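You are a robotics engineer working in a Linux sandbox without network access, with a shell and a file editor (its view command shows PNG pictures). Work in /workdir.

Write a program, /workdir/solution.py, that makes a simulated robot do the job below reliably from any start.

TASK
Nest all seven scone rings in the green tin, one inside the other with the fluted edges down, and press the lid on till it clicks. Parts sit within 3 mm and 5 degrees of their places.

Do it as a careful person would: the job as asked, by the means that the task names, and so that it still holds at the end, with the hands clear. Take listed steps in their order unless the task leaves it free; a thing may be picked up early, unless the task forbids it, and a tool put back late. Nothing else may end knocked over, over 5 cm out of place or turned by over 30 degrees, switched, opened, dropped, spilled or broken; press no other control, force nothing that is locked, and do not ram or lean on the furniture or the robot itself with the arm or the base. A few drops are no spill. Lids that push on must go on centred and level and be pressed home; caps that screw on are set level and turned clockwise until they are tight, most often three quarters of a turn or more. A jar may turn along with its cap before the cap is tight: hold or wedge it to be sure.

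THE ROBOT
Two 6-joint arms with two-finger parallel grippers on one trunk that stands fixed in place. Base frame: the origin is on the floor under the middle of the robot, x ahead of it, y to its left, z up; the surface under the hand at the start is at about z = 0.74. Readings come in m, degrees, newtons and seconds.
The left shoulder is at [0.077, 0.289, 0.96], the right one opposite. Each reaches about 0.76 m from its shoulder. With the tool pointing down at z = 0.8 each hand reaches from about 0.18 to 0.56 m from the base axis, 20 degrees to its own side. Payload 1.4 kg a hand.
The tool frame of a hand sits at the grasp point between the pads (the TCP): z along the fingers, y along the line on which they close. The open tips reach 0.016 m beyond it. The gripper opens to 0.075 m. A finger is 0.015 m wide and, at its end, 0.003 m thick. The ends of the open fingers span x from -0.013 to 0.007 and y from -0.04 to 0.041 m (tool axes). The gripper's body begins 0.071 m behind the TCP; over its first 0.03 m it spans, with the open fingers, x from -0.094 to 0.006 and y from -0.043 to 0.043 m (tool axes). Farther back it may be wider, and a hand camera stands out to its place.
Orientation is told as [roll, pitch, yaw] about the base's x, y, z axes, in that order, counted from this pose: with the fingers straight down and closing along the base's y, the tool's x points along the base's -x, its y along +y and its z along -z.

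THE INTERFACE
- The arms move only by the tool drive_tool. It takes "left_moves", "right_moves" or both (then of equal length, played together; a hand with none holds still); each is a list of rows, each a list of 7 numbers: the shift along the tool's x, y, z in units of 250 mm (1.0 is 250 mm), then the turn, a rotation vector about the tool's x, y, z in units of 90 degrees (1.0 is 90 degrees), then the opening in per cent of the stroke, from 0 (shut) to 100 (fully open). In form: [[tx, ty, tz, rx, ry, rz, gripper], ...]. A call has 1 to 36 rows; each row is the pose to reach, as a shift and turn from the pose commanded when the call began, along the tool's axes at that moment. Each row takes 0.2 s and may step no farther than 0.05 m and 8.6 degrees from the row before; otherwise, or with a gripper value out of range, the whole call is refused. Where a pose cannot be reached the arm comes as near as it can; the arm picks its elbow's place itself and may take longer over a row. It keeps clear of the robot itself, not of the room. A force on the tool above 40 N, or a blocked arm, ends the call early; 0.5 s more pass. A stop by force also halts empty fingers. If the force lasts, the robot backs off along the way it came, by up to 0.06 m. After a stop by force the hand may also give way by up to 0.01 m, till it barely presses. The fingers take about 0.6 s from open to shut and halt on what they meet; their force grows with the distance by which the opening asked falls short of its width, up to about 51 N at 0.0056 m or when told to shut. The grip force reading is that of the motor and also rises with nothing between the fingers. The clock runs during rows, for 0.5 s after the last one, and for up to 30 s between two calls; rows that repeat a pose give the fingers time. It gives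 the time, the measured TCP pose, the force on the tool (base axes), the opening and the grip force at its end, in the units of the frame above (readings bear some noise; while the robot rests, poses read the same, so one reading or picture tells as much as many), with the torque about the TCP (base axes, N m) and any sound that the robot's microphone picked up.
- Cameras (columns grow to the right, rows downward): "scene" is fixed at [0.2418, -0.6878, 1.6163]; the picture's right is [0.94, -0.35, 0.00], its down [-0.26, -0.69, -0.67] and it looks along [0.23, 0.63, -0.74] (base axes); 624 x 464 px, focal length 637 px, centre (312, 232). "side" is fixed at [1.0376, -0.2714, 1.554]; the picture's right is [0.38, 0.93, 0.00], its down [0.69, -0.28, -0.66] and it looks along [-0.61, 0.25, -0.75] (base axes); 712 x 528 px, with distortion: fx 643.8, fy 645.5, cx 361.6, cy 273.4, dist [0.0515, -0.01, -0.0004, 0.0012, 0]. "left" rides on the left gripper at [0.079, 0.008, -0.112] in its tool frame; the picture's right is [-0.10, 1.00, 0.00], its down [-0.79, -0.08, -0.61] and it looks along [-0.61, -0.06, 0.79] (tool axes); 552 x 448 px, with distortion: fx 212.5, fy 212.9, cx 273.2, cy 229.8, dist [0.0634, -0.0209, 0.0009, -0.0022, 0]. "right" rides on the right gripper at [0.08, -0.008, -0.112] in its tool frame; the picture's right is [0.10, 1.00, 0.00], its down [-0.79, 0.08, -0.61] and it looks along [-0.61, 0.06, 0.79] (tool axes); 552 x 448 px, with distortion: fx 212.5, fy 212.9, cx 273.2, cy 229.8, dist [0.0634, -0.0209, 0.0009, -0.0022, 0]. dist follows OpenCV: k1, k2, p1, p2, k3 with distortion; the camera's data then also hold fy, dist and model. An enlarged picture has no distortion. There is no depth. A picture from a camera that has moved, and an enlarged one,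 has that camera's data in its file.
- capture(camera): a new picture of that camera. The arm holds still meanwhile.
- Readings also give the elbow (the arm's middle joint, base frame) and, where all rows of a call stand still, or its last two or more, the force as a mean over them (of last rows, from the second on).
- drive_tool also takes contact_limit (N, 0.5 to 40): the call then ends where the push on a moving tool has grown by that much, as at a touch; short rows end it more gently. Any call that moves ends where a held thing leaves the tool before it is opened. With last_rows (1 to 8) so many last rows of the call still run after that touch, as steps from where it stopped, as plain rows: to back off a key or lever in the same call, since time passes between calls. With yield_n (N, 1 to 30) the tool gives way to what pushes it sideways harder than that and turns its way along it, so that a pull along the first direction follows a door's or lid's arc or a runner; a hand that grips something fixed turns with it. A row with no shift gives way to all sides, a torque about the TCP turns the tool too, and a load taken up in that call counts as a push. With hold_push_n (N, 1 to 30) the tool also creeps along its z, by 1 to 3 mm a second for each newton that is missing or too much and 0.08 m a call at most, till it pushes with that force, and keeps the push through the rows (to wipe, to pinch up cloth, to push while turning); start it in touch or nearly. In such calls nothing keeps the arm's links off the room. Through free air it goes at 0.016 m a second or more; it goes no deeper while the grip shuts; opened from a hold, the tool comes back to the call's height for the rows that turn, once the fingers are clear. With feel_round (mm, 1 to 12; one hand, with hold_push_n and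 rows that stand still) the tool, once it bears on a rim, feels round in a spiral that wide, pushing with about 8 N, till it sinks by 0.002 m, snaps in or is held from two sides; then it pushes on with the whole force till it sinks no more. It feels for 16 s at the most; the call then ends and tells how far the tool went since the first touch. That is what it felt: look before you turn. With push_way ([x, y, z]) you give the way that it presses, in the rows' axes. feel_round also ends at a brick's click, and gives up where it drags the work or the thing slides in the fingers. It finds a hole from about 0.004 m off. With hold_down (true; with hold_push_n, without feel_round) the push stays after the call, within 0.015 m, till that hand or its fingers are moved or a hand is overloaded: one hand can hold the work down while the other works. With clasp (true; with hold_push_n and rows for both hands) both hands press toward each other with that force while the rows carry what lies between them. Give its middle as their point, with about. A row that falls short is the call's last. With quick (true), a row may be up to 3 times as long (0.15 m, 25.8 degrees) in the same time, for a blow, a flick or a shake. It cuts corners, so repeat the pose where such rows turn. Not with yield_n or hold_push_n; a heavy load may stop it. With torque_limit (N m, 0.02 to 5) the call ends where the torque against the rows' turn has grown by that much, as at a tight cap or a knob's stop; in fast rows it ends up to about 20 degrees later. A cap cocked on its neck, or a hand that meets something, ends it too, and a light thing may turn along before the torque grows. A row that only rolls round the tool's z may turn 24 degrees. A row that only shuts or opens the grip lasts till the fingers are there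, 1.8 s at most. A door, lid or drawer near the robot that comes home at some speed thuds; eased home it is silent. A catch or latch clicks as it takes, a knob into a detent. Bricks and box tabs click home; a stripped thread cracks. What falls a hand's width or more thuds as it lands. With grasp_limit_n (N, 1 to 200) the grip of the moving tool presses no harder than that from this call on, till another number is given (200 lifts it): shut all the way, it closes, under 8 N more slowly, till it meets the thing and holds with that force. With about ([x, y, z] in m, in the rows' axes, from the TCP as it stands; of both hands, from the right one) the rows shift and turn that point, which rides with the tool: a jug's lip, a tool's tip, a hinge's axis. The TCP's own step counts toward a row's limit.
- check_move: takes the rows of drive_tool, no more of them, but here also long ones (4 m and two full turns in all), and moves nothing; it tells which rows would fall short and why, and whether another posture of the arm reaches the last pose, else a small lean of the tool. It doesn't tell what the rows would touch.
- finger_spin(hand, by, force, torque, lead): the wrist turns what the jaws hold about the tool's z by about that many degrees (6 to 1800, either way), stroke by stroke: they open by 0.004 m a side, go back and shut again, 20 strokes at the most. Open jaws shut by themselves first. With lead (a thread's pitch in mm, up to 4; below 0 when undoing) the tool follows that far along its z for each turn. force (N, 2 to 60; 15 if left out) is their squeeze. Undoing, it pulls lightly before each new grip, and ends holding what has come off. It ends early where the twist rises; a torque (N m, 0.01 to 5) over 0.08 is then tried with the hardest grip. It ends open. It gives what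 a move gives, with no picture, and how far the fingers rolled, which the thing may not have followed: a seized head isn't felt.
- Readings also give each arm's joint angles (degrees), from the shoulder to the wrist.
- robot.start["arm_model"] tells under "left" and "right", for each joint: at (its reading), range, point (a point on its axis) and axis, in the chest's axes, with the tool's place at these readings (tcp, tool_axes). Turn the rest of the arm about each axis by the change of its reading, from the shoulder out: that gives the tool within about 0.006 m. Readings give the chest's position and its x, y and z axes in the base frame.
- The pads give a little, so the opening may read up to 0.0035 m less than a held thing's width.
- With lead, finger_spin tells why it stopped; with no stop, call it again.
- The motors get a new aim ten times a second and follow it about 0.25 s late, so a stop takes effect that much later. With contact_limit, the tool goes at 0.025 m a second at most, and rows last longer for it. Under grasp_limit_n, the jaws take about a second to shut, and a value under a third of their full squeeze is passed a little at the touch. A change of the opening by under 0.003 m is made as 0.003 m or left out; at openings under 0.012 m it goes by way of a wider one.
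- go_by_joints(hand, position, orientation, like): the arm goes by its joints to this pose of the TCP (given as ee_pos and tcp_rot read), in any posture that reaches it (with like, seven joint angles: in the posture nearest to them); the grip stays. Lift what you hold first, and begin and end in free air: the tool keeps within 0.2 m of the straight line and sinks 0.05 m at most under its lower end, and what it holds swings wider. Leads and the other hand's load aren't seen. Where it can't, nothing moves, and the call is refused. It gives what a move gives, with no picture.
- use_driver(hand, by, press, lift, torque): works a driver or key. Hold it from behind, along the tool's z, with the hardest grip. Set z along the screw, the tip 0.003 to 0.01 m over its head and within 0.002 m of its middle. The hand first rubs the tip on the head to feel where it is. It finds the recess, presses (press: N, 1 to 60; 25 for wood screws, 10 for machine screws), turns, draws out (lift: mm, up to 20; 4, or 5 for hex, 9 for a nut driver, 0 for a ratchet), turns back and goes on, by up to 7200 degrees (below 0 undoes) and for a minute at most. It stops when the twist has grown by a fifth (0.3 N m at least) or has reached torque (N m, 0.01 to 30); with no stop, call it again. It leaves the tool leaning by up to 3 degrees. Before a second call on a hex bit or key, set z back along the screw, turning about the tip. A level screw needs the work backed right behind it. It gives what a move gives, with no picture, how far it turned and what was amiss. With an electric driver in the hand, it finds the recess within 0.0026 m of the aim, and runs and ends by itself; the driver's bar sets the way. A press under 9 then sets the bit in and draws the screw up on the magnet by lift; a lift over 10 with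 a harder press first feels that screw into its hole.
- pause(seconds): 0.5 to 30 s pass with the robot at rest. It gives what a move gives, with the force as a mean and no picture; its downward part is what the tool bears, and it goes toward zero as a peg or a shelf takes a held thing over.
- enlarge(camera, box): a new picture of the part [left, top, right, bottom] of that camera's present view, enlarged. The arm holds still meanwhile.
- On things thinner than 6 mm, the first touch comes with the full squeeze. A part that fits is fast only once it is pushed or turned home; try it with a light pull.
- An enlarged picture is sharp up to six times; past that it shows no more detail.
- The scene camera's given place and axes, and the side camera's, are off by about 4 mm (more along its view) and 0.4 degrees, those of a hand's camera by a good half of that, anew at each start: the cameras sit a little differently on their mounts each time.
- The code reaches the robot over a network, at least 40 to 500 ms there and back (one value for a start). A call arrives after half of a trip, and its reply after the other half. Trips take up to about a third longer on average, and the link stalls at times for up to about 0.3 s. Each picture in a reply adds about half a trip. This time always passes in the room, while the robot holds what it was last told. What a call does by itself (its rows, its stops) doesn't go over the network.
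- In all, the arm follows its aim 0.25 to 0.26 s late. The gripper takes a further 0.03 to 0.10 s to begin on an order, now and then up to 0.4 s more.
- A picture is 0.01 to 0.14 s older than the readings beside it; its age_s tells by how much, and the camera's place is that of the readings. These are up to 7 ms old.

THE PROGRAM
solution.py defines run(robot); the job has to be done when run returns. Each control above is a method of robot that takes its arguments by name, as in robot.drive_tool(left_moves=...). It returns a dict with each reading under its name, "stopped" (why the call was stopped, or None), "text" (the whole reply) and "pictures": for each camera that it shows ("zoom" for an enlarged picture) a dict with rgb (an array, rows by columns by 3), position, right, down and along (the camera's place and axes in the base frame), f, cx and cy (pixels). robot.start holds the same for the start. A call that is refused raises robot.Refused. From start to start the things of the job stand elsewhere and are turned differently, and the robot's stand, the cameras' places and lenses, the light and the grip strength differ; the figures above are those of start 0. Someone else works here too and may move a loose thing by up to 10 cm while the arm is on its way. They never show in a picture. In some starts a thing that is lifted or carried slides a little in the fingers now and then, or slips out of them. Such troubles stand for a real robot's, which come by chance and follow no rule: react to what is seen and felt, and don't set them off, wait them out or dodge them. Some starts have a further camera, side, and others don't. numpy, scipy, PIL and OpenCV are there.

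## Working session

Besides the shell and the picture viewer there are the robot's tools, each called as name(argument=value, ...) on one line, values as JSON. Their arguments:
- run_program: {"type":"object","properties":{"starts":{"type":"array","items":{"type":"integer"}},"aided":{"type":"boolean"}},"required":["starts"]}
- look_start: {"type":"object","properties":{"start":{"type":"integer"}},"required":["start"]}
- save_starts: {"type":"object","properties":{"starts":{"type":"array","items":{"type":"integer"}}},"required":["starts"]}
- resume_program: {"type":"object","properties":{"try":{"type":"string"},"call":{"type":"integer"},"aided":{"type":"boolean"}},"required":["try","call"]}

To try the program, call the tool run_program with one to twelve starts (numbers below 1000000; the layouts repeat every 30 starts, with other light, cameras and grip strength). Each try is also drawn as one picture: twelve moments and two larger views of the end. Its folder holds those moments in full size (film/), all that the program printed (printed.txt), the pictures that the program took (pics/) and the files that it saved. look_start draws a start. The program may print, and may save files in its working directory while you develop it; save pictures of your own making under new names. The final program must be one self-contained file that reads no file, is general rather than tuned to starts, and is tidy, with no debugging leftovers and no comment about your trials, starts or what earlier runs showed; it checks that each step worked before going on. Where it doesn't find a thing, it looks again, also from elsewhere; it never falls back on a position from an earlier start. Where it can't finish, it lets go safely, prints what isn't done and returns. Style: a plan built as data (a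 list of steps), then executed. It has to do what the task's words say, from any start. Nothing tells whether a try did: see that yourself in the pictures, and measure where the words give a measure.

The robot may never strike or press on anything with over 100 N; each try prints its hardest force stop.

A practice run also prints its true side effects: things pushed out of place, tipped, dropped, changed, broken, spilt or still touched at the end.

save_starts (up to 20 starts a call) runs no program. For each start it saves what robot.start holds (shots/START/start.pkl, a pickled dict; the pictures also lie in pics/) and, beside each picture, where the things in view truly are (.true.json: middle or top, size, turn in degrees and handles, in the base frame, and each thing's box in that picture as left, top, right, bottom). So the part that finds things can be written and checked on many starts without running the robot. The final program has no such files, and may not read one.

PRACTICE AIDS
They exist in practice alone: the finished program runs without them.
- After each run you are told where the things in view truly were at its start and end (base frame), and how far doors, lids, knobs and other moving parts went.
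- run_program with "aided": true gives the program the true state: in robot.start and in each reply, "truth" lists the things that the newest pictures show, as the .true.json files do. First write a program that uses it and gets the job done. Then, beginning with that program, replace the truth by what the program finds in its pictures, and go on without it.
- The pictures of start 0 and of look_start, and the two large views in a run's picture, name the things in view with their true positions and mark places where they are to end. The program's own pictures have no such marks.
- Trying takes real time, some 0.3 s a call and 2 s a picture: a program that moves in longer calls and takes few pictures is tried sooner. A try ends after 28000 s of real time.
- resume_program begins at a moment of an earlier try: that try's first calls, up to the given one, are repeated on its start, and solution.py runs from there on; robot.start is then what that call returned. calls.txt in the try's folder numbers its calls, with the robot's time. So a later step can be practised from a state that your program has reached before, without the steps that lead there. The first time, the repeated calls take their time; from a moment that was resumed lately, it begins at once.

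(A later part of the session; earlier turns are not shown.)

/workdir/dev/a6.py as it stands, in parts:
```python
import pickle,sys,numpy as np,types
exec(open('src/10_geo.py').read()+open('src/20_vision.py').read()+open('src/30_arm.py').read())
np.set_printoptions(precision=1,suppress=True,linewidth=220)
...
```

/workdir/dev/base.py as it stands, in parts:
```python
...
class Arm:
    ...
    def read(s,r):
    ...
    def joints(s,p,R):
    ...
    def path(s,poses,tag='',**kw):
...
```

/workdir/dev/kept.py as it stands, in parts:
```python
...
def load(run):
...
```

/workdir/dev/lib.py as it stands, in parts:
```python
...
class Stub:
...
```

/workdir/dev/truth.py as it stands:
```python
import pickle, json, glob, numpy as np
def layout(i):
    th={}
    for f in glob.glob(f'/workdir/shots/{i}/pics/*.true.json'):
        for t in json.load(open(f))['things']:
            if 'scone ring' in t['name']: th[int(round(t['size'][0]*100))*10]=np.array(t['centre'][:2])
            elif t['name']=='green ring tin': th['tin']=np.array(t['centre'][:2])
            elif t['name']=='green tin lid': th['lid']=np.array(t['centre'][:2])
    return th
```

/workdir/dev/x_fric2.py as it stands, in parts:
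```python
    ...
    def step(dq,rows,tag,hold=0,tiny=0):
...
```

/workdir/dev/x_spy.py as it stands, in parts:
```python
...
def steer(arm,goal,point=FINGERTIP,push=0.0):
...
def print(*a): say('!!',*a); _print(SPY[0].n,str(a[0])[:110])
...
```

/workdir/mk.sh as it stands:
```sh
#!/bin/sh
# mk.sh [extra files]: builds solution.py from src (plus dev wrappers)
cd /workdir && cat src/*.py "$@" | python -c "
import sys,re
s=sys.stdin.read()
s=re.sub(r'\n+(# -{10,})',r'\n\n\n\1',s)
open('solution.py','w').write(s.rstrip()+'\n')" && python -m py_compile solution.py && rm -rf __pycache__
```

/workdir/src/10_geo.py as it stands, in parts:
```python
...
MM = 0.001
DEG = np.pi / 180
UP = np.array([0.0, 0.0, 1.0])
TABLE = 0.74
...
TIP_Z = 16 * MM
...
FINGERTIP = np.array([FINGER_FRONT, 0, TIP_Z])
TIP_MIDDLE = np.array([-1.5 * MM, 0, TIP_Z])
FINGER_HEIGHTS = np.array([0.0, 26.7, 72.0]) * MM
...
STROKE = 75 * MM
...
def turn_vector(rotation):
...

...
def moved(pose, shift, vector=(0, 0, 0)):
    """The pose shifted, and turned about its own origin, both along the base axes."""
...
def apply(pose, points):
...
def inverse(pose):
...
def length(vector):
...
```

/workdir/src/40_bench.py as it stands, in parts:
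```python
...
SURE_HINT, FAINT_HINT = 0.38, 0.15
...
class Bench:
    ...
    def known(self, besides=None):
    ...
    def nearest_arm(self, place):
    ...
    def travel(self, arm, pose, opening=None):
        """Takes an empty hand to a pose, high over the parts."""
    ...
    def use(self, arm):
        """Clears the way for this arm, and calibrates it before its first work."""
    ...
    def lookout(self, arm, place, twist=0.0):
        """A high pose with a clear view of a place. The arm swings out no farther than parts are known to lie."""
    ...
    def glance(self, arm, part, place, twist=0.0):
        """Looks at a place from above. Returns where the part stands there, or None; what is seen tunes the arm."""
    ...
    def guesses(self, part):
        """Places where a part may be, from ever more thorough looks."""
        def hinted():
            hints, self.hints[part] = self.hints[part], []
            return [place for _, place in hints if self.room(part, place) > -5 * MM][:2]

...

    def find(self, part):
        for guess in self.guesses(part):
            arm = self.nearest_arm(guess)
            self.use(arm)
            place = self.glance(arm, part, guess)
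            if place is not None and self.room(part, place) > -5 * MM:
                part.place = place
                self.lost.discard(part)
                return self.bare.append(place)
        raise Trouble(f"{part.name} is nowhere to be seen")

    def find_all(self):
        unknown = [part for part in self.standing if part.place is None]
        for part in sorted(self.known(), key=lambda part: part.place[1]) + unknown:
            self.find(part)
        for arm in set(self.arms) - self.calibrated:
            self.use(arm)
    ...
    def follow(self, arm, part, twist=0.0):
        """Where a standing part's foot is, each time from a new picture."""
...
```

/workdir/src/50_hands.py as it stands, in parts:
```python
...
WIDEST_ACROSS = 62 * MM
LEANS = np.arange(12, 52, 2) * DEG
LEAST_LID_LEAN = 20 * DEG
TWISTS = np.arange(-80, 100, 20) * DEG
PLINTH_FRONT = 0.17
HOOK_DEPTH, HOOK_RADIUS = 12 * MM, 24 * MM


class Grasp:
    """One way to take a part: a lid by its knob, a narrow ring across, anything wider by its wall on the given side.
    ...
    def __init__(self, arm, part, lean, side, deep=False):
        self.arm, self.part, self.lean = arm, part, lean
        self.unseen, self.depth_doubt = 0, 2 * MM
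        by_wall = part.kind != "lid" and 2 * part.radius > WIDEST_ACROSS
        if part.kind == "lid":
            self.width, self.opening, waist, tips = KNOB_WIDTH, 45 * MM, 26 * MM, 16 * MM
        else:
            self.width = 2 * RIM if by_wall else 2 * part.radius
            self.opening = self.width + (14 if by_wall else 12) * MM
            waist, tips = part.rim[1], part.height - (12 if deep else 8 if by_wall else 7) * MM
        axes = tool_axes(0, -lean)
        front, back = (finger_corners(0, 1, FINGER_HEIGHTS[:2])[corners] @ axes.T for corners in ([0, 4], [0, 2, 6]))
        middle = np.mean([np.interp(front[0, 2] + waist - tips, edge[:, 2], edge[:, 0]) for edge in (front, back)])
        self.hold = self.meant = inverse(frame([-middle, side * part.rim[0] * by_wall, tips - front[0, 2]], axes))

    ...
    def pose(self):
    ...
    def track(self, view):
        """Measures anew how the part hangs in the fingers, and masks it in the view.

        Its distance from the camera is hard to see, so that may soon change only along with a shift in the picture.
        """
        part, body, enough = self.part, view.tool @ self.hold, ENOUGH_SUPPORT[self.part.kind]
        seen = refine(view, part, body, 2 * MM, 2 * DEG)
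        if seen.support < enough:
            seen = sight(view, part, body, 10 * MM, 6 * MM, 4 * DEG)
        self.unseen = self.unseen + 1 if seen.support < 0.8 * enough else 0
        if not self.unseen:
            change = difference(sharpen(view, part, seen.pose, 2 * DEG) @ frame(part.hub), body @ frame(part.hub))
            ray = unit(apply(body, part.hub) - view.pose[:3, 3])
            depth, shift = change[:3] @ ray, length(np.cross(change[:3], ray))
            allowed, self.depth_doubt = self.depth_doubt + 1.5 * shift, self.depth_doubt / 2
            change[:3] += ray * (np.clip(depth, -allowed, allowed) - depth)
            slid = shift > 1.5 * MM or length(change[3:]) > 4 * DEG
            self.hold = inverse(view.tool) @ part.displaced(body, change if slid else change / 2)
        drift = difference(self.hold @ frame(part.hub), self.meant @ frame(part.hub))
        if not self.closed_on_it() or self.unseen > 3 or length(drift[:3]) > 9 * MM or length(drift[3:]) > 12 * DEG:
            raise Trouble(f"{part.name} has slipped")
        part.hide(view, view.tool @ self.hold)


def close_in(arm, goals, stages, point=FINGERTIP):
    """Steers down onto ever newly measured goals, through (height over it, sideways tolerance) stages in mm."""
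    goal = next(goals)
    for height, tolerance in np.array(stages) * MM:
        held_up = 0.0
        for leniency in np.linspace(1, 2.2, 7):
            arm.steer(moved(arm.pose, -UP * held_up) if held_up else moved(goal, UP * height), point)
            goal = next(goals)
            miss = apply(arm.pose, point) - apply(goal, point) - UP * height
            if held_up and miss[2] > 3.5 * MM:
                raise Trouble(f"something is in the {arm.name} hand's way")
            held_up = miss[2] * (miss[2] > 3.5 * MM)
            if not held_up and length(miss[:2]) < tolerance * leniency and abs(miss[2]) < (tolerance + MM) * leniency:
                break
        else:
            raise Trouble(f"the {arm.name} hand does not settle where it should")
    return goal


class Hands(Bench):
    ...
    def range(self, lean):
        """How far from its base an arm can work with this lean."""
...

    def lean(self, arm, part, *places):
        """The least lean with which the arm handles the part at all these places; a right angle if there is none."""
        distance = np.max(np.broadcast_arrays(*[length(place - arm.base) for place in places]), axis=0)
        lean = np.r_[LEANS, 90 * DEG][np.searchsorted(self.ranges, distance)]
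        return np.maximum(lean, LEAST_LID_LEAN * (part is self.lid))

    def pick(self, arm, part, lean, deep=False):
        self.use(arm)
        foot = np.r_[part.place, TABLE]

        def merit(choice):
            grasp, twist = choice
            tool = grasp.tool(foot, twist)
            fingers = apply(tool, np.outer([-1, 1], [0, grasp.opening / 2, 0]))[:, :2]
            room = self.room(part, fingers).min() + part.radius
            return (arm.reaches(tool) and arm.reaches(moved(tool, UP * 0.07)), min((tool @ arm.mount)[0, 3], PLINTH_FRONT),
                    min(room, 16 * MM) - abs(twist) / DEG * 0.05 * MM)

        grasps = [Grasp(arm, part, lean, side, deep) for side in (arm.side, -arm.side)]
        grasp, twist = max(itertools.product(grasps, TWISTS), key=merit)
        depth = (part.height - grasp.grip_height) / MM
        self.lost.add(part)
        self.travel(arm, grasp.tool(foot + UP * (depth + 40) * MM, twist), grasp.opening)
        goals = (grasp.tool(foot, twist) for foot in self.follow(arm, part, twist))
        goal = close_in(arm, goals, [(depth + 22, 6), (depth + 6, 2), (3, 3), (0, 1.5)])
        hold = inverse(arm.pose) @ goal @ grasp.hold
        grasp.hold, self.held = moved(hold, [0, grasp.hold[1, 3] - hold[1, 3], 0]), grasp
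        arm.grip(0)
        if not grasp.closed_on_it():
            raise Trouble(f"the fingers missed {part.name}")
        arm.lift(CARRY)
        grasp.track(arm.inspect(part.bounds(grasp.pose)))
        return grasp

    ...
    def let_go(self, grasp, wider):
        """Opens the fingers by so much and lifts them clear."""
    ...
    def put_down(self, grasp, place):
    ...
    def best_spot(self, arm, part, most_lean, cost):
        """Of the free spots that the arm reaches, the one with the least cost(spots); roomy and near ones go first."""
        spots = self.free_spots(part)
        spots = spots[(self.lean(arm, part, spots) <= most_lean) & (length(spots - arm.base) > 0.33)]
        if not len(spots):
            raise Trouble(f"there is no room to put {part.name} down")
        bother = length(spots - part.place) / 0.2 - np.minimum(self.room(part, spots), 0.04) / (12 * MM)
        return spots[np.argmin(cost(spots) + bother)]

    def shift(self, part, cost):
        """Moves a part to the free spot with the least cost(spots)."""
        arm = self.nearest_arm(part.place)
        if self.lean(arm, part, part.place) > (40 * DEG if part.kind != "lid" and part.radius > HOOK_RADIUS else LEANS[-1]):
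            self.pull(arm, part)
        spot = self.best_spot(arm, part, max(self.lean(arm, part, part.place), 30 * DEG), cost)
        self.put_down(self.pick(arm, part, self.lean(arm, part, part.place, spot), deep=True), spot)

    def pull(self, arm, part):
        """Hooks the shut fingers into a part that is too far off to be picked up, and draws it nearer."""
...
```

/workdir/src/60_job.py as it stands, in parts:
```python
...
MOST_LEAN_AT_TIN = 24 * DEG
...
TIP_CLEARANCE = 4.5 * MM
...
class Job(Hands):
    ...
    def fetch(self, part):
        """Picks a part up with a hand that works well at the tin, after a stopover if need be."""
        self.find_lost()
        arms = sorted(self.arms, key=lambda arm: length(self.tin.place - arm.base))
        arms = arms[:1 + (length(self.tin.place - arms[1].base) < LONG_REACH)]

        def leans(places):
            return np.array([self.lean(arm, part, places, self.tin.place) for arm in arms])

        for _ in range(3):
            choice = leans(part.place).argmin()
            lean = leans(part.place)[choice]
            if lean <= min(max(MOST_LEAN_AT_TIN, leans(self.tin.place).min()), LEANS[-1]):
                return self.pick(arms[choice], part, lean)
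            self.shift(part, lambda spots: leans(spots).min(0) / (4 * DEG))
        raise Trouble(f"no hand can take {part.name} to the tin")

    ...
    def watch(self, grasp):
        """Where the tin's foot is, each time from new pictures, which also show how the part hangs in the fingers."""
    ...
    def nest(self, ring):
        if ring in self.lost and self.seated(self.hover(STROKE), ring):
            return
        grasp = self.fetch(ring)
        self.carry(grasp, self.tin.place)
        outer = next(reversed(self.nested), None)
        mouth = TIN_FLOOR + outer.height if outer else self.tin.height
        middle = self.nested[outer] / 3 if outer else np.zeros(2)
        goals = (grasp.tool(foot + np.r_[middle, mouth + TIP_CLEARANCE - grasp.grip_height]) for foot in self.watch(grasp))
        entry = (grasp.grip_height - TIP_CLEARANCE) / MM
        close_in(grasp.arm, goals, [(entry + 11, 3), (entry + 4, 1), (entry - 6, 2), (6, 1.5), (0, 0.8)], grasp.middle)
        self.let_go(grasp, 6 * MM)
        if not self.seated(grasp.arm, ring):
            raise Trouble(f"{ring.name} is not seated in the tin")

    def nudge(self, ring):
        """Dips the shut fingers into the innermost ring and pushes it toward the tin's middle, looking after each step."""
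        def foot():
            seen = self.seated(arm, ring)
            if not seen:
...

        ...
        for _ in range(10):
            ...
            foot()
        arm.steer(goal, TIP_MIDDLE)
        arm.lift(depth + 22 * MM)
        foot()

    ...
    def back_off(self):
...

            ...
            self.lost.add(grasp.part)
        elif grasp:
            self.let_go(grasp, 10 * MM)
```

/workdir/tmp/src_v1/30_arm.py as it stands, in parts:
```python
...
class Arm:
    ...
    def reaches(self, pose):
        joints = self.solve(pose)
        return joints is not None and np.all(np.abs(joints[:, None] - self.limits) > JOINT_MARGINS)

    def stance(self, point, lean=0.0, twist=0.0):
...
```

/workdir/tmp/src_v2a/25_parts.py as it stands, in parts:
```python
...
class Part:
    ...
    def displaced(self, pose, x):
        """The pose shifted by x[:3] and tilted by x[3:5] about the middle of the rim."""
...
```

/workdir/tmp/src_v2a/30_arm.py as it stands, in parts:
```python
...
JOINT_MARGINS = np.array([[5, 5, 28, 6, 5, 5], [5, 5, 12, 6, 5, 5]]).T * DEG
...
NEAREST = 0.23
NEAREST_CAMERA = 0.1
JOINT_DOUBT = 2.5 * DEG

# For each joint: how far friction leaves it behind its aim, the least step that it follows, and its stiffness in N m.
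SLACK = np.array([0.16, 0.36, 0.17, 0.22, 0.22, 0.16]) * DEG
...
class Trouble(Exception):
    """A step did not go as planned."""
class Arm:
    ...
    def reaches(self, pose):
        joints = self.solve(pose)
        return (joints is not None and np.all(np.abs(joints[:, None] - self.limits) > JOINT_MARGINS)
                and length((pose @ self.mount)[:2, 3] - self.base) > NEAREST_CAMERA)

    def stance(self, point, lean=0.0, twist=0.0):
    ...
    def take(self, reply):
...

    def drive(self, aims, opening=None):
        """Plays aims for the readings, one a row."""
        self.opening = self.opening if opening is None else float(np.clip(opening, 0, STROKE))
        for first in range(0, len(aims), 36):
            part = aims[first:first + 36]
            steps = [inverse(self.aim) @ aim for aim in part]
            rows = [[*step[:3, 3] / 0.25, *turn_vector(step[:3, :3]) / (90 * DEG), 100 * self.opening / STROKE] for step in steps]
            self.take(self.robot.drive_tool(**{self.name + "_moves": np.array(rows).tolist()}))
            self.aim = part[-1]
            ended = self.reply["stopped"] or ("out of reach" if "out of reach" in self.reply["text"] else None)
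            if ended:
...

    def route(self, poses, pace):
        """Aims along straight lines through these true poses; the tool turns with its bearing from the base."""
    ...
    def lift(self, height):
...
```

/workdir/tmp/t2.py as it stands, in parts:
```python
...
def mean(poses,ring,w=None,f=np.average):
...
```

```bash
cd /workdir && python - <<'E'
import re
last=None
for l in open('runs/027_start72/out.txt'):
    m=re.match(r'(\(.*?\) lean \d+) tw (-?\d+) n (\d+) camx (\S+) camr (\S+): (.*)',l)
    if m[1]!=last: print('\n'+m[1],end=': '); last=m[1]
    t=m[6]; s=re.search(r'short: row ([\d, ]+) \(row \d+: ([^;]*)',t)
    print(m[2]+('' if not s else 'X[%s/%s %s]'%(s[1].replace(' ',''),m[3],s[2][-10:]))+('(%s,%s)'%(m[4][1:],m[5][1:]) if not s else ''),end='  ')
print(); print(t)
E
```

```text
(0.203, 0.425) lean 0: -100X[9,10,11/11 bot's body]  -80X[7,8/8 bot's body]  -60(.128,.173)  -40(.121,.145)  -20(.124,.121)  0(.137,.108)  20(.157,.112)  40X[12,13,14/14 bot's body]  60X[15,16,17/17 bot's body]  80X[18,19,20/20 bot's body]  100X[21,22,23/23 bot's body]  
(0.203, 0.425) lean 6: -100X[9,10,11/11 bot's body]  -80X[7,8/8 bot's body]  -60(.117,.172)  -40(.110,.140)  -20(.113,.112)  0(.128,.097)  20X[10,11/11 bot's body]  40X[12,13,14/14 bot's body]  60X[15,16,17/17 bot's body]  80X[18,19,20/20 bot's body]  100X[21,22,23/23 bot's body]  
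(0.203, 0.425) lean 12: -100X[9,10,11/11 bot's body]  -80X[7,8/8 bot's body]  -60X[7/7 bot's body]  -40(.099,.136)  -20X[7/7 bot's body]  0X[7,8,9/9 bot's body]  20X[10,11/11 bot's body]  40X[12,13,14/14 bot's body]  60X[15,16,17/17 bot's body]  80X[18,19,20/20 bot's body]  100X[22,23/23 bot's body]  
(0.239, 0.239) lean 0: -100X[19,20/20 bot's body]  -80X[17/17 bot's body]  -60(.231,.172)  -40(.203,.144)  -20(.180,.120)  0(.164,.108)  20(.157,.112)  40(.160,.130)  60(.173,.157)  80(.193,.185)  100(.219,.212)  
(0.239, 0.239) lean 6: -100X[20/20 bot's body]  -80(.261,.203)  -60(.228,.171)  -40(.197,.139)  -20(.171,.111)  0(.153,.096)  20(.146,.102)  40(.149,.125)  60(.164,.156)  80(.187,.188)  100(.217,.219)  
(0.239, 0.239) lean 12: -100X[20/20 bot's body]  -80(.262,.206)  -60(.226,.172)  -40(.192,.135)  -20(.163,.103)  0X[7,8,9/9 bot's body]  20(.135,.093)  40(.139,.121)  60(.156,.156)  80(.182,.192)  100(.216,.225)  
(0.231, 0.33) lean 0: -100(.239,.211)  -80(.210,.186)  -60(.184,.158)  -40(.164,.130)  -20(.152,.105)  0(.149,.092)  20(.156,.096)  40(.173,.116)  60(.196,.143)  80(.223,.171)  100X[17,18/18 bot's body]  
(0.231, 0.33) lean 6: -100(.239,.217)  -80(.206,.189)  -60(.177,.158)  -40(.154,.126)  -20(.140,.097)  0X[5,6,7/7 bot's body]  20X[5,6,7/7 bot's body]  40(.165,.111)  60(.192,.143)  80(.223,.175)  100X[17,18/18 bot's body]  
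(0.231, 0.33) lean 12: -100(.239,.223)  -80(.203,.193)  -60(.170,.159)  -40(.145,.123)  -20(.130,.089)  0X[5,6,7/7 bot's body]  20X[6,7,8/8 bot's body]  40(.158,.108)  60(.188,.144)  80(.223,.179)  100X[18/18 bot's body]  
(0.195, 0.4) lean 0: -100X[10,11,12/12 bot's body]  -80X[7,8,9/9 bot's body]  -60X[7/7 bot's body]  -40(.114,.125)  -20(.115,.100)  0X[7,8/8 bot's body]  20X[9,10,11/11 bot's body]  40X[11,12,13/13 bot's body]  60X[13,14,15,16/16 bot's body]  80X[16,17,18,19/19 bot's body]  100X[19,20,21,22/22 bot's body]  
(0.195, 0.4) lean 6: -100X[10,11,12/12 bot's body]  -80X[7,8,9/9 bot's body]  -60X[6,7/7 bot's body]  -40(.102,.121)  -20X[7/7 bot's body]  0X[6,7,8/8 bot's body]  20X[9,10,11/11 bot's body]  40X[11,12,13/13 bot's body]  60X[13,14,15,16/16 bot's body]  80X[16,17,18,19/19 bot's body]  100X[19,20,21,22/22 bot's body]  
(0.195, 0.4) lean 12: -100X[10,11,12/12 bot's body]  -80X[7,8,9/9 bot's body]  -60X[6,7/7 bot's body]  -40(.091,.118)  -20X[7/7 bot's body]  0X[6,7,8/8 bot's body]  20X[8,9,10,11/11 bot's body]  40X[12,13,14/14 bot's body]  60X[13,14,15,16/16 bot's body]  80X[16,17,18,19/19 bot's body]  100X[19,20,21,22/22 bot's body]  
(0.21, 0.3) lean 0: -100X[16,17/17 bot's body]  -80X[13,14/14 bot's body]  -60X[10,11/11 bot's body]  -40X[9/9 bot's body]  -20(.136,.083)  0X[6,7,8/8 bot's body]  20X[6,7,8/8 bot's body]  40X[9/9 bot's body]  60X[10,11/11 bot's body]  80X[13,14/14 bot's body]  100X[16,17/17 bot's body]  
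(0.21, 0.3) lean 6: -100X[16,17/17 bot's body]  -80X[13,14/14 bot's body]  -60X[10,11/11 bot's body]  -40X[8,9/9 bot's body]  -20X[6/8 bot's body]  0X[5,6,7,8/8 bot's body]  20X[5,6,7,8/8 bot's body]  40X[8,9/9 bot's body]  60X[10,11/11 bot's body]  80X[13,14/14 bot's body]  100X[16,17/17 bot's body]  
(0.21, 0.3) lean 12: -100X[16,17/17 bot's body]  -80X[13,14/14 bot's body]  -60X[10,11/11 bot's body]  -40X[8,9/9 bot's body]  -20X[6,7,8/8 bot's body]  0X[5,6,7,8/8 bot's body]  20X[5,6,7,8/8 bot's body]  40X[8,9/9 bot's body]  60X[10,11/11 bot's body]  80X[13,14/14 bot's body]  100X[16,17/17 bot's body]  
left hand would fall short: row 16, 17 (row 16: the arm would meet the robot's body; short by 0.037 m and 0.0 degrees; no clear posture reaches the last pose from here; it does with the tool turned by [-5.0, 29.0, 6.0] degrees about the base axes)
```

```bash
cd /workdir && grep -v 'fall short: row' runs/027_start72/out.txt | head -2; cat > tmp/st2.py <<'E'
import pickle,glob,numpy as np
np.set_printoptions(precision=2,suppress=True,linewidth=200)
seqs=[]
for f in glob.glob('runs/02[56]*/steers.pkl'):
    S=[s for s in pickle.load(open(f,'rb')) if s['who']=='close_in']; cur=[]
    for s in S:
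        if cur and (s['call']-cur[-1]['call']>3 or s['held']!=cur[-1]['held']): seqs.append(cur); cur=[]
        cur.append(s)
for held in (0,1):
  for g in (0,.15,.25,.35,.5):
    for i0 in (0,.5):
        M=[]
        for q in seqs:
            if bool(q[0]['held'])!=held: continue
            lead=np.array([i0,0,0.])
            for k,s in enumerate(q):
                m=s['miss']+lead; lead=np.clip(lead-g*m,-2,2)
                if k>=1: M.append(m)
        M=np.array(M); print(held,g,i0,'rms',np.sqrt((M**2).mean(0)),'mean',M.mean(0))
E
python tmp/st2.py
cat > tmp/lidy.py <<'E'
import sys; sys.path.insert(0,'dev')
from lib import *
np.set_printoptions(precision=2)
for run in sorted(glob.glob('runs/026*')):
    log,views=pickle.load(open(f'{run}/log.pkl','rb'))
    for k in ('lid',60,40,30):
        V=[v for v in views if v['tag']=='tin' and v.get('held')==k and v['who']=='watch']
        if V: print(run[9:] if k=='lid' else '',k,'y %.1f roll %.1f err_t %.1f'%(np.mean([apply(v['hold'],UP*.026)[1] for v in V])*1000,np.mean([v['hold'][1,2] for v in V])/DEG,np.mean([v['err'][1] for v in V])),end=' | ')
    print()
E
python tmp/lidy.py
```

```text
(0.203, 0.425) lean 0 tw -60 n 7 camx 0.128 camr 0.173: every row is in reach
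(0.203, 0.425) lean 0 tw -40 n 7 camx 0.121 camr 0.145: every row is in reach
0 0 0 rms [0.98 0.61 1.29] mean [-0.36  0.11  0.27]
0 0 0.5 rms [0.92 0.61 1.29] mean [0.14 0.11 0.27]
0 0.15 0 rms [0.87 0.58 1.25] mean [-0.23  0.08  0.23]
0 0.15 0.5 rms [0.85 0.58 1.25] mean [0.12 0.08 0.23]
0 0.25 0 rms [0.85 0.58 1.25] mean [-0.17  0.06  0.2 ]
0 0.25 0.5 rms [0.84 0.58 1.25] mean [0.11 0.06 0.2 ]
0 0.35 0 rms [0.85 0.59 1.26] mean [-0.12  0.04  0.18]
0 0.35 0.5 rms [0.84 0.59 1.26] mean [0.1  0.04 0.18]
0 0.5 0 rms [0.86 0.62 1.3 ] mean [-0.06  0.02  0.16]
0 0.5 0.5 rms [0.86 0.62 1.3 ] mean [0.08 0.02 0.16]
1 0 0 rms [1.11 0.58 1.21] mean [-0.72  0.16 -0.2 ]
1 0 0.5 rms [0.87 0.58 1.21] mean [-0.22  0.16 -0.2 ]
1 0.15 0 rms [0.89 0.5  1.14] mean [-0.33  0.09 -0.05]
1 0.15 0.5 rms [0.81 0.5  1.14] mean [-0.06  0.09 -0.05]
1 0.25 0 rms [0.86 0.5  1.12] mean [-0.19  0.06 -0.  ]
1 0.25 0.5 rms [0.82 0.5  1.12] mean [-0.01  0.06 -0.  ]
1 0.35 0 rms [0.86 0.5  1.12] mean [-0.11  0.05  0.04]
1 0.35 0.5 rms [0.83 0.5  1.12] mean [0.02 0.05 0.04]
1 0.5 0 rms [0.87 0.52 1.13] mean [-0.03  0.03  0.07]
1 0.5 0.5 rms [0.85 0.52 1.13] mean [0.04 0.03 0.07]
start107 lid y -0.2 roll -0.0 err_t 0.1 |  60 y 0.1 roll -0.5 err_t 0.2 |  40 y 0.2 roll -0.9 err_t 0.7 |  30 y 0.3 roll -1.2 err_t 0.8 | 
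start65 lid y 0.0 roll 0.2 err_t -0.0 |  60 y 0.2 roll 0.0 err_t 0.2 |  40 y 0.1 roll 0.1 err_t 0.2 |  30 y 0.1 roll 0.2 err_t 0.9 | 
start68 lid y 0.1 roll -0.4 err_t 1.0 |  60 y -0.2 roll 0.0 err_t 0.7 |  40 y 0.3 roll -0.3 err_t 1.1 |  30 y 0.3 roll -0.5 err_t 1.2 | 
 60 y 0.2 roll -0.4 err_t -0.3 | 
start76 lid y -0.1 roll -0.0 err_t -0.6 |  60 y 0.1 roll -0.6 err_t -0.4 |  40 y 0.2 roll -0.3 err_t 0.0 |  30 y 0.1 roll -0.3 err_t -0.3 | 
start78 lid y 0.1 roll -0.2 err_t -0.6 |  60 y 0.3 roll -0.6 err_t -0.3 |  40 y 0.4 roll -1.0 err_t -0.3 |  30 y 0.5 roll -1.1 err_t -0.2 | 
start80 lid y 0.2 roll 0.1 err_t -0.1 |  60 y 0.3 roll -0.1 err_t 0.1 |  40 y 0.4 roll -0.1 err_t 0.3 |  30 y 0.6 roll -1.3 err_t 0.4 | 
start81 lid y -0.1 roll -1.0 err_t 0.3 |  60 y 0.1 roll -0.7 err_t 0.0 |  40 y 0.1 roll -0.6 err_t 0.1 |  30 y -0.0 roll -0.1 err_t -0.3 | 
start82 lid y 0.2 roll 0.3 err_t 0.5 |  60 y 0.2 roll 1.0 err_t 0.4 |  40 y 0.3 roll 0.6 err_t 0.7 |  30 y 0.5 roll -1.0 err_t 0.8 | 
start83 lid y -0.0 roll -0.3 err_t 0.6 |  60 y 0.2 roll -1.0 err_t 0.7 |  40 y 0.4 roll -0.8 err_t 1.1 |  30 y 0.3 roll -0.7 err_t 0.8 | 
 60 y 0.3 roll -0.3 err_t 0.4 | 
```

```bash
cd /workdir && cp -r src tmp/src_v2b && python - <<'E'
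import re
def sub(f,a,b):
    s=open(f).read(); assert s.count(a)==1,(f,a,s.count(a)); open(f,'w').write(s.replace(a,b))
G,A,B,H,J='src/10_geo.py','src/30_arm.py','src/40_bench.py','src/50_hands.py','src/60_job.py'
sub(G,"TIP_MIDDLE = np.array([-1.5 * MM, 0, TIP_Z])","TIP_MIDDLE = UP * TIP_Z")
# arm
sub(A,"NEAREST_CAMERA = 0.1\n","")
sub(A,"""        return (joints is not None and np.all(np.abs(joints[:, None] - self.limits) > JOINT_MARGINS)
                and length((pose @ self.mount)[:2, 3] - self.base) > NEAREST_CAMERA)
""","""        return joints is not None and np.all(np.abs(joints[:, None] - self.limits) > JOINT_MARGINS)
""")
sub(A,'''    def drive(self, aims, opening=None):
        """Plays aims for the readings, one a row."""
        self.opening = self.opening if opening is None else float(np.clip(opening, 0, STROKE))
        for first in range(0, len(aims), 36):
            part = aims[first:first + 36]
            steps = [inverse(self.aim) @ aim for aim in part]
            rows = [[*step[:3, 3] / 0.25, *turn_vector(step[:3, :3]) / (90 * DEG), 100 * self.opening / STROKE] for step in steps]
            self.take(self.robot.drive_tool(**{self.name + "_moves": np.array(rows).tolist()}))
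            self.aim = part[-1]
''','''    def moves(self, aims, opening):
        steps = [inverse(self.aim) @ aim for aim in aims]
        rows = [[*step[:3, 3] / 0.25, *turn_vector(step[:3, :3]) / (90 * DEG), 100 * opening / STROKE] for step in steps]
        return {self.name + "_moves": np.array(rows).tolist()}

    def can_go(self, *poses, opening):
        """Whether the robot itself finds the way through these poses free."""
        aims = self.route(poses, 0.04)
        aims = aims[::-1 - len(aims) // MOST_ROWS][::-1]
        return "fall short" not in self.robot.check_move(**self.moves(aims, opening))["text"]

    def drive(self, aims, opening=None):
        """Plays aims for the readings, one a row."""
        self.opening = self.opening if opening is None else float(np.clip(opening, 0, STROKE))
        for first in range(0, len(aims), MOST_ROWS):
            batch = aims[first:first + MOST_ROWS]
            self.take(self.robot.drive_tool(**self.moves(batch, self.opening)))
            self.aim = batch[-1]
''')
sub(A,"JOINT_DOUBT = 2.5 * DEG\n","JOINT_DOUBT = 2.5 * DEG\nMOST_ROWS = 36\n")
# bench
sub(B,"return [place for _, place in hints if self.room(part, place) > -5 * MM][:2]",
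      "return [place for score, place in hints if score > SURE_HINT or self.room(part, place) > -5 * MM][:2]")
sub(B,'''    def find(self, part):
        for guess in self.guesses(part):
            arm = self.nearest_arm(guess)
            self.use(arm)
            place = self.glance(arm, part, guess)
            if place is not None and self.room(part, place) > -5 * MM:
                part.place = place
                self.lost.discard(part)
                return self.bare.append(place)
        raise Trouble(f"{part.name} is nowhere to be seen")
''','''    def find(self, part):
        """Makes sure of a part's place. What was thought to stand there counts as lost, unless it is a lookalike."""
        for guess in self.guesses(part):
            arm = self.nearest_arm(guess)
            self.use(arm)
            place = self.glance(arm, part, guess)
            if place is None:
                continue
            gaps = {other: length(place - other.place) for other in self.known(part)}
            if all(max(gap, abs(other.radius - part.radius)) > 12 * MM for other, gap in gaps.items()):
                part.place = place
                self.lost |= {other for other, gap in gaps.items() if gap < other.radius + part.radius - 5 * MM}
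                self.lost.discard(part)
                return self.bare.append(place)
        raise Trouble(f"{part.name} is nowhere to be seen")
''')
# hands
sub(H,"LEANS = np.arange(12, 52, 2) * DEG\nLEAST_LID_LEAN = 20 * DEG\n","LEANS = np.arange(0, 52, 2) * DEG\nLEAST_LEAN = {\"ring\": 12 * DEG, \"tin\": 12 * DEG, \"lid\": 20 * DEG}\n")
sub(H,"PLINTH_FRONT = 0.17\nHOOK_DEPTH, HOOK_RADIUS = 12 * MM, 24 * MM\n","PLINTH_FRONT, CRAMPED = 0.17, 0.225\nHOOK_DEPTH, HOOK_RADIUS = 12 * MM, 24 * MM\n")
sub(H,'''        by_wall = part.kind != "lid" and 2 * part.radius > WIDEST_ACROSS
''','''        self.by_wall = by_wall = part.kind != "lid" and 2 * part.radius > WIDEST_ACROSS
''')
sub(H,'''            self.hold = inverse(view.tool) @ part.displaced(body, change if slid else change / 2)
''','''            self.hold = inverse(view.tool) @ part.displaced(body, change if slid else change / 2)
            if not self.by_wall:
                axis = self.hold[:3, 2]
                self.hold = moved(self.hold, [0, -self.hold[1, 3], 0], np.cross(axis, axis * [1, 0, 1]))
''')
sub(H,'''    goal = next(goals)
    for height, tolerance''','''    goal, lead = next(goals), np.zeros(3)
    for height, tolerance''')
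sub(H,'''            arm.steer(moved(arm.pose, -UP * held_up) if held_up else moved(goal, UP * height), point)
''','''            aim = moved(arm.pose, -UP * held_up) if held_up else moved(goal, UP * height)
            arm.steer(moved(aim, lead), point)
            lead = np.clip(lead + (apply(aim, point) - apply(arm.pose, point)) / 3, -2 * MM, 2 * MM)
''')
s=open(H).read(); a=s.index("    def lean(self, arm, part, *places):"); b=s.index("        goal = close_in(arm, goals, [(depth + 22, 6)")
s=s[:a]+'''    def least_lean(self, arm, *places):
        """The least lean with which the arm gets to all these places; a right angle if there is none."""
        distance = np.max(np.broadcast_arrays(*[length(place - arm.base) for place in places]), axis=0)
        return np.r_[LEANS, 90 * DEG][np.searchsorted(self.ranges, distance)]

    def lean(self, arm, part, *places):
        return np.maximum(self.least_lean(arm, *places), LEAST_LEAN[part.kind])

    def approach(self, arm, part, lean, deep):
        """The grasp and the twist with the best view and the most room, of those that keep clear of the robot itself."""
        foot = np.r_[part.place, TABLE]

        def merit(choice):
            tool = choice[0].tool(foot, choice[1])
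            fingers = apply(tool, np.outer([-1, 1], [0, choice[0].opening / 2, 0]))[:, :2]
            camera = (tool @ arm.mount)[:3, 3]
            room = min(self.room(part, fingers).min(), self.room(part, camera[:2]) + camera[2] - TABLE - 80 * MM) + part.radius
            return (arm.reaches(tool) and arm.reaches(moved(tool, UP * 0.07)), camera[0] > PLINTH_FRONT,
                    min(room, 16 * MM) - abs(choice[1]) / DEG * 0.05 * MM)

        grasps = [Grasp(arm, part, lean, side, deep) for side in (arm.side, -arm.side)]
        choices = sorted(itertools.product(grasps[:1 + grasps[0].by_wall], TWISTS), key=merit, reverse=True)
        for margin, (grasp, twist) in itertools.product((8 * MM, 3 * MM), choices):
            if arm.can_go(*(grasp.tool(foot + [-margin, 0, z], twist) for z in (0.06, -margin)), opening=grasp.opening):
                return grasp, twist
        return choices[0]

    def pick(self, arm, part, lean, deep=False):
        self.use(arm)
        grasp, twist = self.approach(arm, part, lean, deep)
        depth = (part.height - grasp.grip_height) / MM
        self.lost.add(part)
        goals = (grasp.tool(foot, twist) for foot in self.follow(arm, part, twist))
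        goal = grasp.tool(np.r_[part.place, TABLE], twist)
        if (goal @ arm.mount)[0, 3] < PLINTH_FRONT:
            # The robot's plinth will hide the part from close by.
            self.travel(arm, self.lookout(arm, part.place), grasp.opening)
            goal = next(itertools.islice(goals, 1, None))
            goals = itertools.repeat(goal)
        self.travel(arm, moved(goal, UP * (depth + 40) * MM), grasp.opening)
'''+s[b:]
open(H,'w').write(s)
sub(H,"spots = spots[(self.lean(arm, part, spots) <= most_lean) &","spots = spots[(self.least_lean(arm, spots) <= most_lean) &")
sub(H,'''        if self.lean(arm, part, part.place) > (40 * DEG if part.kind != "lid" and part.radius > HOOK_RADIUS else LEANS[-1]):
            self.pull(arm, part)
        spot = self.best_spot(arm, part, max(self.lean(arm, part, part.place), 30 * DEG), cost)
        self.put_down(self.pick(arm, part, self.lean(arm, part, part.place, spot), deep=True), spot)
''','''        steady = part.kind != "lid" and part.radius > part.height
        if self.lean(arm, part, part.place) > (40 * DEG if steady else LEANS[-1]):
            self.pull(arm, part)
        cramped = part.place[0] < CRAMPED
        spot = self.best_spot(arm, part, 0 if cramped else max(self.lean(arm, part, part.place), 30 * DEG), cost)
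        self.put_down(self.pick(arm, part, 0 if cramped else self.lean(arm, part, part.place, spot), deep=True), spot)
''')
# job
sub(J,"            if lean <= min(max(MOST_LEAN_AT_TIN, leans(self.tin.place).min()), LEANS[-1]):",
      "            if lean <= min(max(MOST_LEAN_AT_TIN, leans(self.tin.place).min()), LEANS[-1]) and part.place[0] >= CRAMPED:")
sub(J,"        arm.steer(goal, TIP_MIDDLE)\n        arm.lift(depth + 22 * MM)","        arm.lift(depth + 22 * MM)")
sub(J,'''        middle = self.nested[outer] / 3 if outer else np.zeros(2)
        goals = (grasp.tool(foot + np.r_[middle, mouth + TIP_CLEARANCE - grasp.grip_height]) for foot in self.watch(grasp))
        entry = (grasp.grip_height - TIP_CLEARANCE) / MM
        close_in(grasp.arm, goals, [(entry + 11, 3), (entry + 4, 1), (entry - 6, 2), (6, 1.5), (0, 0.8)], grasp.middle)
''','''
        def goal(foot):
            """In line with the opening until the ring has entered it, then with the tin's middle."""
            middle = 0.7 * self.nested.get(outer, np.zeros(2)) * (grasp.pose[2, 3] > foot[2] + mouth - 2 * MM)
            return grasp.tool(foot + np.r_[middle, mouth + TIP_CLEARANCE - grasp.grip_height])

        entry = (grasp.grip_height - TIP_CLEARANCE) / MM
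        stages = [(entry + 11, 3), (entry + 4, 1), (entry - 6, 2), (6, 1.5), (0, 0.8)]
        close_in(grasp.arm, map(goal, self.watch(grasp)), stages, grasp.middle)
''')
sub(J,'''        elif grasp:
            self.let_go(grasp, 10 * MM)
''','''        elif grasp:
            self.lost.update(self.standing)
            self.let_go(grasp, 10 * MM)
''')
E
grep -n "ranges\|LEANS\|LEAST_L" src/*.py | cut -c1-170; ./mk.sh dev/x_spy.py; python tmp/lay2.py | tail -32
```

```text
src/50_hands.py:5:LEANS = np.arange(0, 52, 2) * DEG
src/50_hands.py:6:LEAST_LEAN = {"ring": 12 * DEG, "tin": 12 * DEG, "lid": 20 * DEG}
src/50_hands.py:109:        self.ranges = np.array([self.range(lean) for lean in LEANS])
src/50_hands.py:123:        return np.r_[LEANS, 90 * DEG][np.searchsorted(self.ranges, distance)]
src/50_hands.py:126:        return np.maximum(self.least_lean(arm, *places), LEAST_LEAN[part.kind])
src/50_hands.py:202:        if self.lean(arm, part, part.place) > (40 * DEG if steady else LEANS[-1]):
src/60_job.py:48:            if lean <= min(max(MOST_LEAN_AT_TIN, leans(self.tin.place).min()), LEANS[-1]) and part.place[0] >= CRAMPED:
0 [570. -84.] aw 22.8 best 2.3 -> [400.  40.] aw 2.3 room 20 reach [0.43, 0.48]
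1 [539. -62.] aw 20.0 best 1.0 -> [340. -50.] aw 1.5 room 34 reach [0.45, 0.38]
2 [436. 119.] aw 4.0 best 2.9  reach [0.42, 0.56]
3 [ 463. -109.] aw 2.0 best 0.2  reach [0.57, 0.45]
4 [730. 188.] aw 45.8 best 0.0 -> [500. 330.] aw 0.0 room 41 reach [0.44, 0.77]
5 [460. -45.] aw 7.9 best 1.0 -> [360.  20.] aw 1.0 room 43 reach [0.41, 0.44]
6 [298. 147.] aw 1.0 best 1.0  reach [0.28, 0.51]
7 [527. -70.] aw 18.1 best 2.3 -> [ 460. -100.] aw 4.0 room 50 reach [0.57, 0.45]
8 [592. 326.] aw 18.5 best 2.0 -> [510. 300.] aw 2.0 room 62 reach [0.45, 0.75]
9 [503.  75.] aw 13.3 best 2.0 -> [390.   0.] aw 2.0 room 45 reach [0.45, 0.45]
10 [ 480. -116.] aw 4.7 best 1.0 -> [360.  20.] aw 1.0 room 39 reach [0.41, 0.44]
11 [ 307. -120.] aw 3.0 best 0.0 -> [360. -30.] aw 0.0 room 63 reach [0.45, 0.4]
12 [432. 346.] aw 2.0 best 2.0  reach [0.37, 0.75]
13 [ 372. -196.] aw 4.0 best 1.7  reach [0.59, 0.33]
14 [ 577. -123.] aw 21.3 best 2.0 -> [420. -70.] aw 2.0 room 21 reach [0.52, 0.43]
15 [495. -60.] aw 13.4 best 1.5 -> [400.  10.] aw 1.5 room 19 reach [0.45, 0.46]
16 [ 509. -146.] aw 8.0 best 2.6 -> [ 480. -150.] aw 3.0 room 63 reach [0.62, 0.45]
17 [ 597. -140.] aw 24.1 best 2.0 -> [ 500. -100.] aw 8.7 room 19 reach [0.59, 0.48]
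18 [459. -91.] aw 5.1 best 3.4  reach [0.56, 0.45]
19 [ 367. -121.] aw 4.0 best 3.6  reach [0.52, 0.36]
20 [293.  62.] aw 2.5 best 2.0  reach [0.33, 0.43]
21 [519. 114.] aw 11.1 best 2.0 -> [480. 140.] aw 2.0 room 29 reach [0.45, 0.61]
22 [509. 192.] aw 4.3 best 0.1 -> [490. 190.] aw 2.0 room 88 reach [0.44, 0.65]
23 [ 582. -127.] aw 21.0 best 1.0 -> [ 490. -180.] aw 1.0 room 16 reach [0.64, 0.45]
24 [484. 195.] aw 5.0 best 3.4  reach [0.44, 0.65]
25 [458. -15.] aw 9.8 best 1.0 -> [390.   0.] aw 1.0 room 40 reach [0.45, 0.45]
26 [514. -80.] aw 12.9 best 0.0 -> [330.   0.] aw 0.0 room 41 reach [0.4, 0.4]
27 [450. -65.] aw 4.1 best 1.5  reach [0.53, 0.46]
28 [316. 404.] aw 1.7 best 1.0  reach [0.28, 0.75]
29 [480. -76.] aw 9.2 best 1.0 -> [360.  40.] aw 1.4 room 33 reach [0.4, 0.45]
[467. 475. 482. 491. 500. 507. 516. 525. 533. 542. 551. 560. 568. 577. 586. 595. 604. 612. 621. 630. 637. 646. 655. 662. 670. 677.]
```

```bash
cd /workdir && python - <<'E'
def sub(f,a,b):
    s=open(f).read(); assert s.count(a)==1,(f,a,s.count(a)); open(f,'w').write(s.replace(a,b))
H='src/50_hands.py'
sub(H,'''        for margin, (grasp, twist) in itertools.product((8 * MM, 3 * MM), choices):
            if arm.can_go(*(grasp.tool(foot + [-margin, 0, z], twist) for z in (0.06, -margin)), opening=grasp.opening):
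''','''        for grasp, twist in choices:
            if arm.can_go(*(grasp.tool(foot + [-5 * MM, 0, z], twist) for z in (0.06, -5 * MM)), opening=grasp.opening):
''')
sub(H,'''            room = min(self.room(part, fingers).min(), self.room(part, camera[:2]) + camera[2] - TABLE - 80 * MM) + part.radius
''','''            headroom = max(self.room(part, camera[:2]) + part.radius, 0) + camera[2] - TABLE - 80 * MM
            room = min(self.room(part, fingers).min() + part.radius, headroom)
''')
E
./mk.sh dev/x_spy.py; python - <<'E'
import pickle,glob,numpy as np
for f in sorted(glob.glob('runs/0*/log.pkl')):
    try: log=pickle.load(open(f,'rb'))
    except Exception: continue
    if isinstance(log,tuple): log=log[0]
    t0=None
    for e in log:
        if len(e)!=4: break
        n,k,kw,r=e
        if k=='drive_tool':
            h=list(kw)[0].split('_')[0]
            if r.get('stopped') and 'held' in str(r['stopped']): print(f[5:-8],n,'t since close',t0 and round(r['clock']-t0,1),'z',r[h+'_ee_pos'][2],'rows',len(kw[h+'_moves']),'moved',np.round(np.array(r[h+'_ee_pos'])-p0,3),r['stopped'])
            rows=np.array(kw[h+'_moves'])
            if len(rows)==2 and rows[-1,6]==0 and not rows[:,:6].round(6).any(): t0=r['clock']; p0=np.array(r[h+'_ee_pos'])
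E
```

```text
019_start69 198 t since close 2.2 z 0.8306 rows 6 moved [-0.004 -0.001  0.054] stopped in row 6 (left hand): the held thing left the tool; the commanded pose is now the measured one
024_start65 89 t since close 2.5 z 0.8212 rows 10 moved [-0.    -0.001  0.036] stopped in row 6 (right hand): the held thing left the tool; the commanded pose is now the measured one
024_start65 215 t since close 2.8 z 0.8381 rows 10 moved [-0.    -0.001  0.057] stopped in row 10 (right hand): the held thing left the tool; the commanded pose is now the measured one
024_start69 540 t since close 2.5 z 0.812 rows 10 moved [-0.001  0.     0.046] stopped in row 9 (left hand): the held thing left the tool; the commanded pose is now the measured one
025_start88 398 t since close 2.5 z 0.8286 rows 10 moved [0.    0.001 0.046] stopped in row 8 (left hand): the held thing left the tool; the commanded pose is now the measured one
025_start96 633 t since close 2.1 z 0.8156 rows 10 moved [ 0.    -0.     0.032] stopped in row 6 (left hand): the held thing left the tool; the commanded pose is now the measured one
026_start94 98 t since close 6.4 z 0.8507 rows 8 moved [-0.145 -0.023  0.059] stopped in row 5 (left hand): the held thing left the tool; the commanded pose is now the measured one
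```

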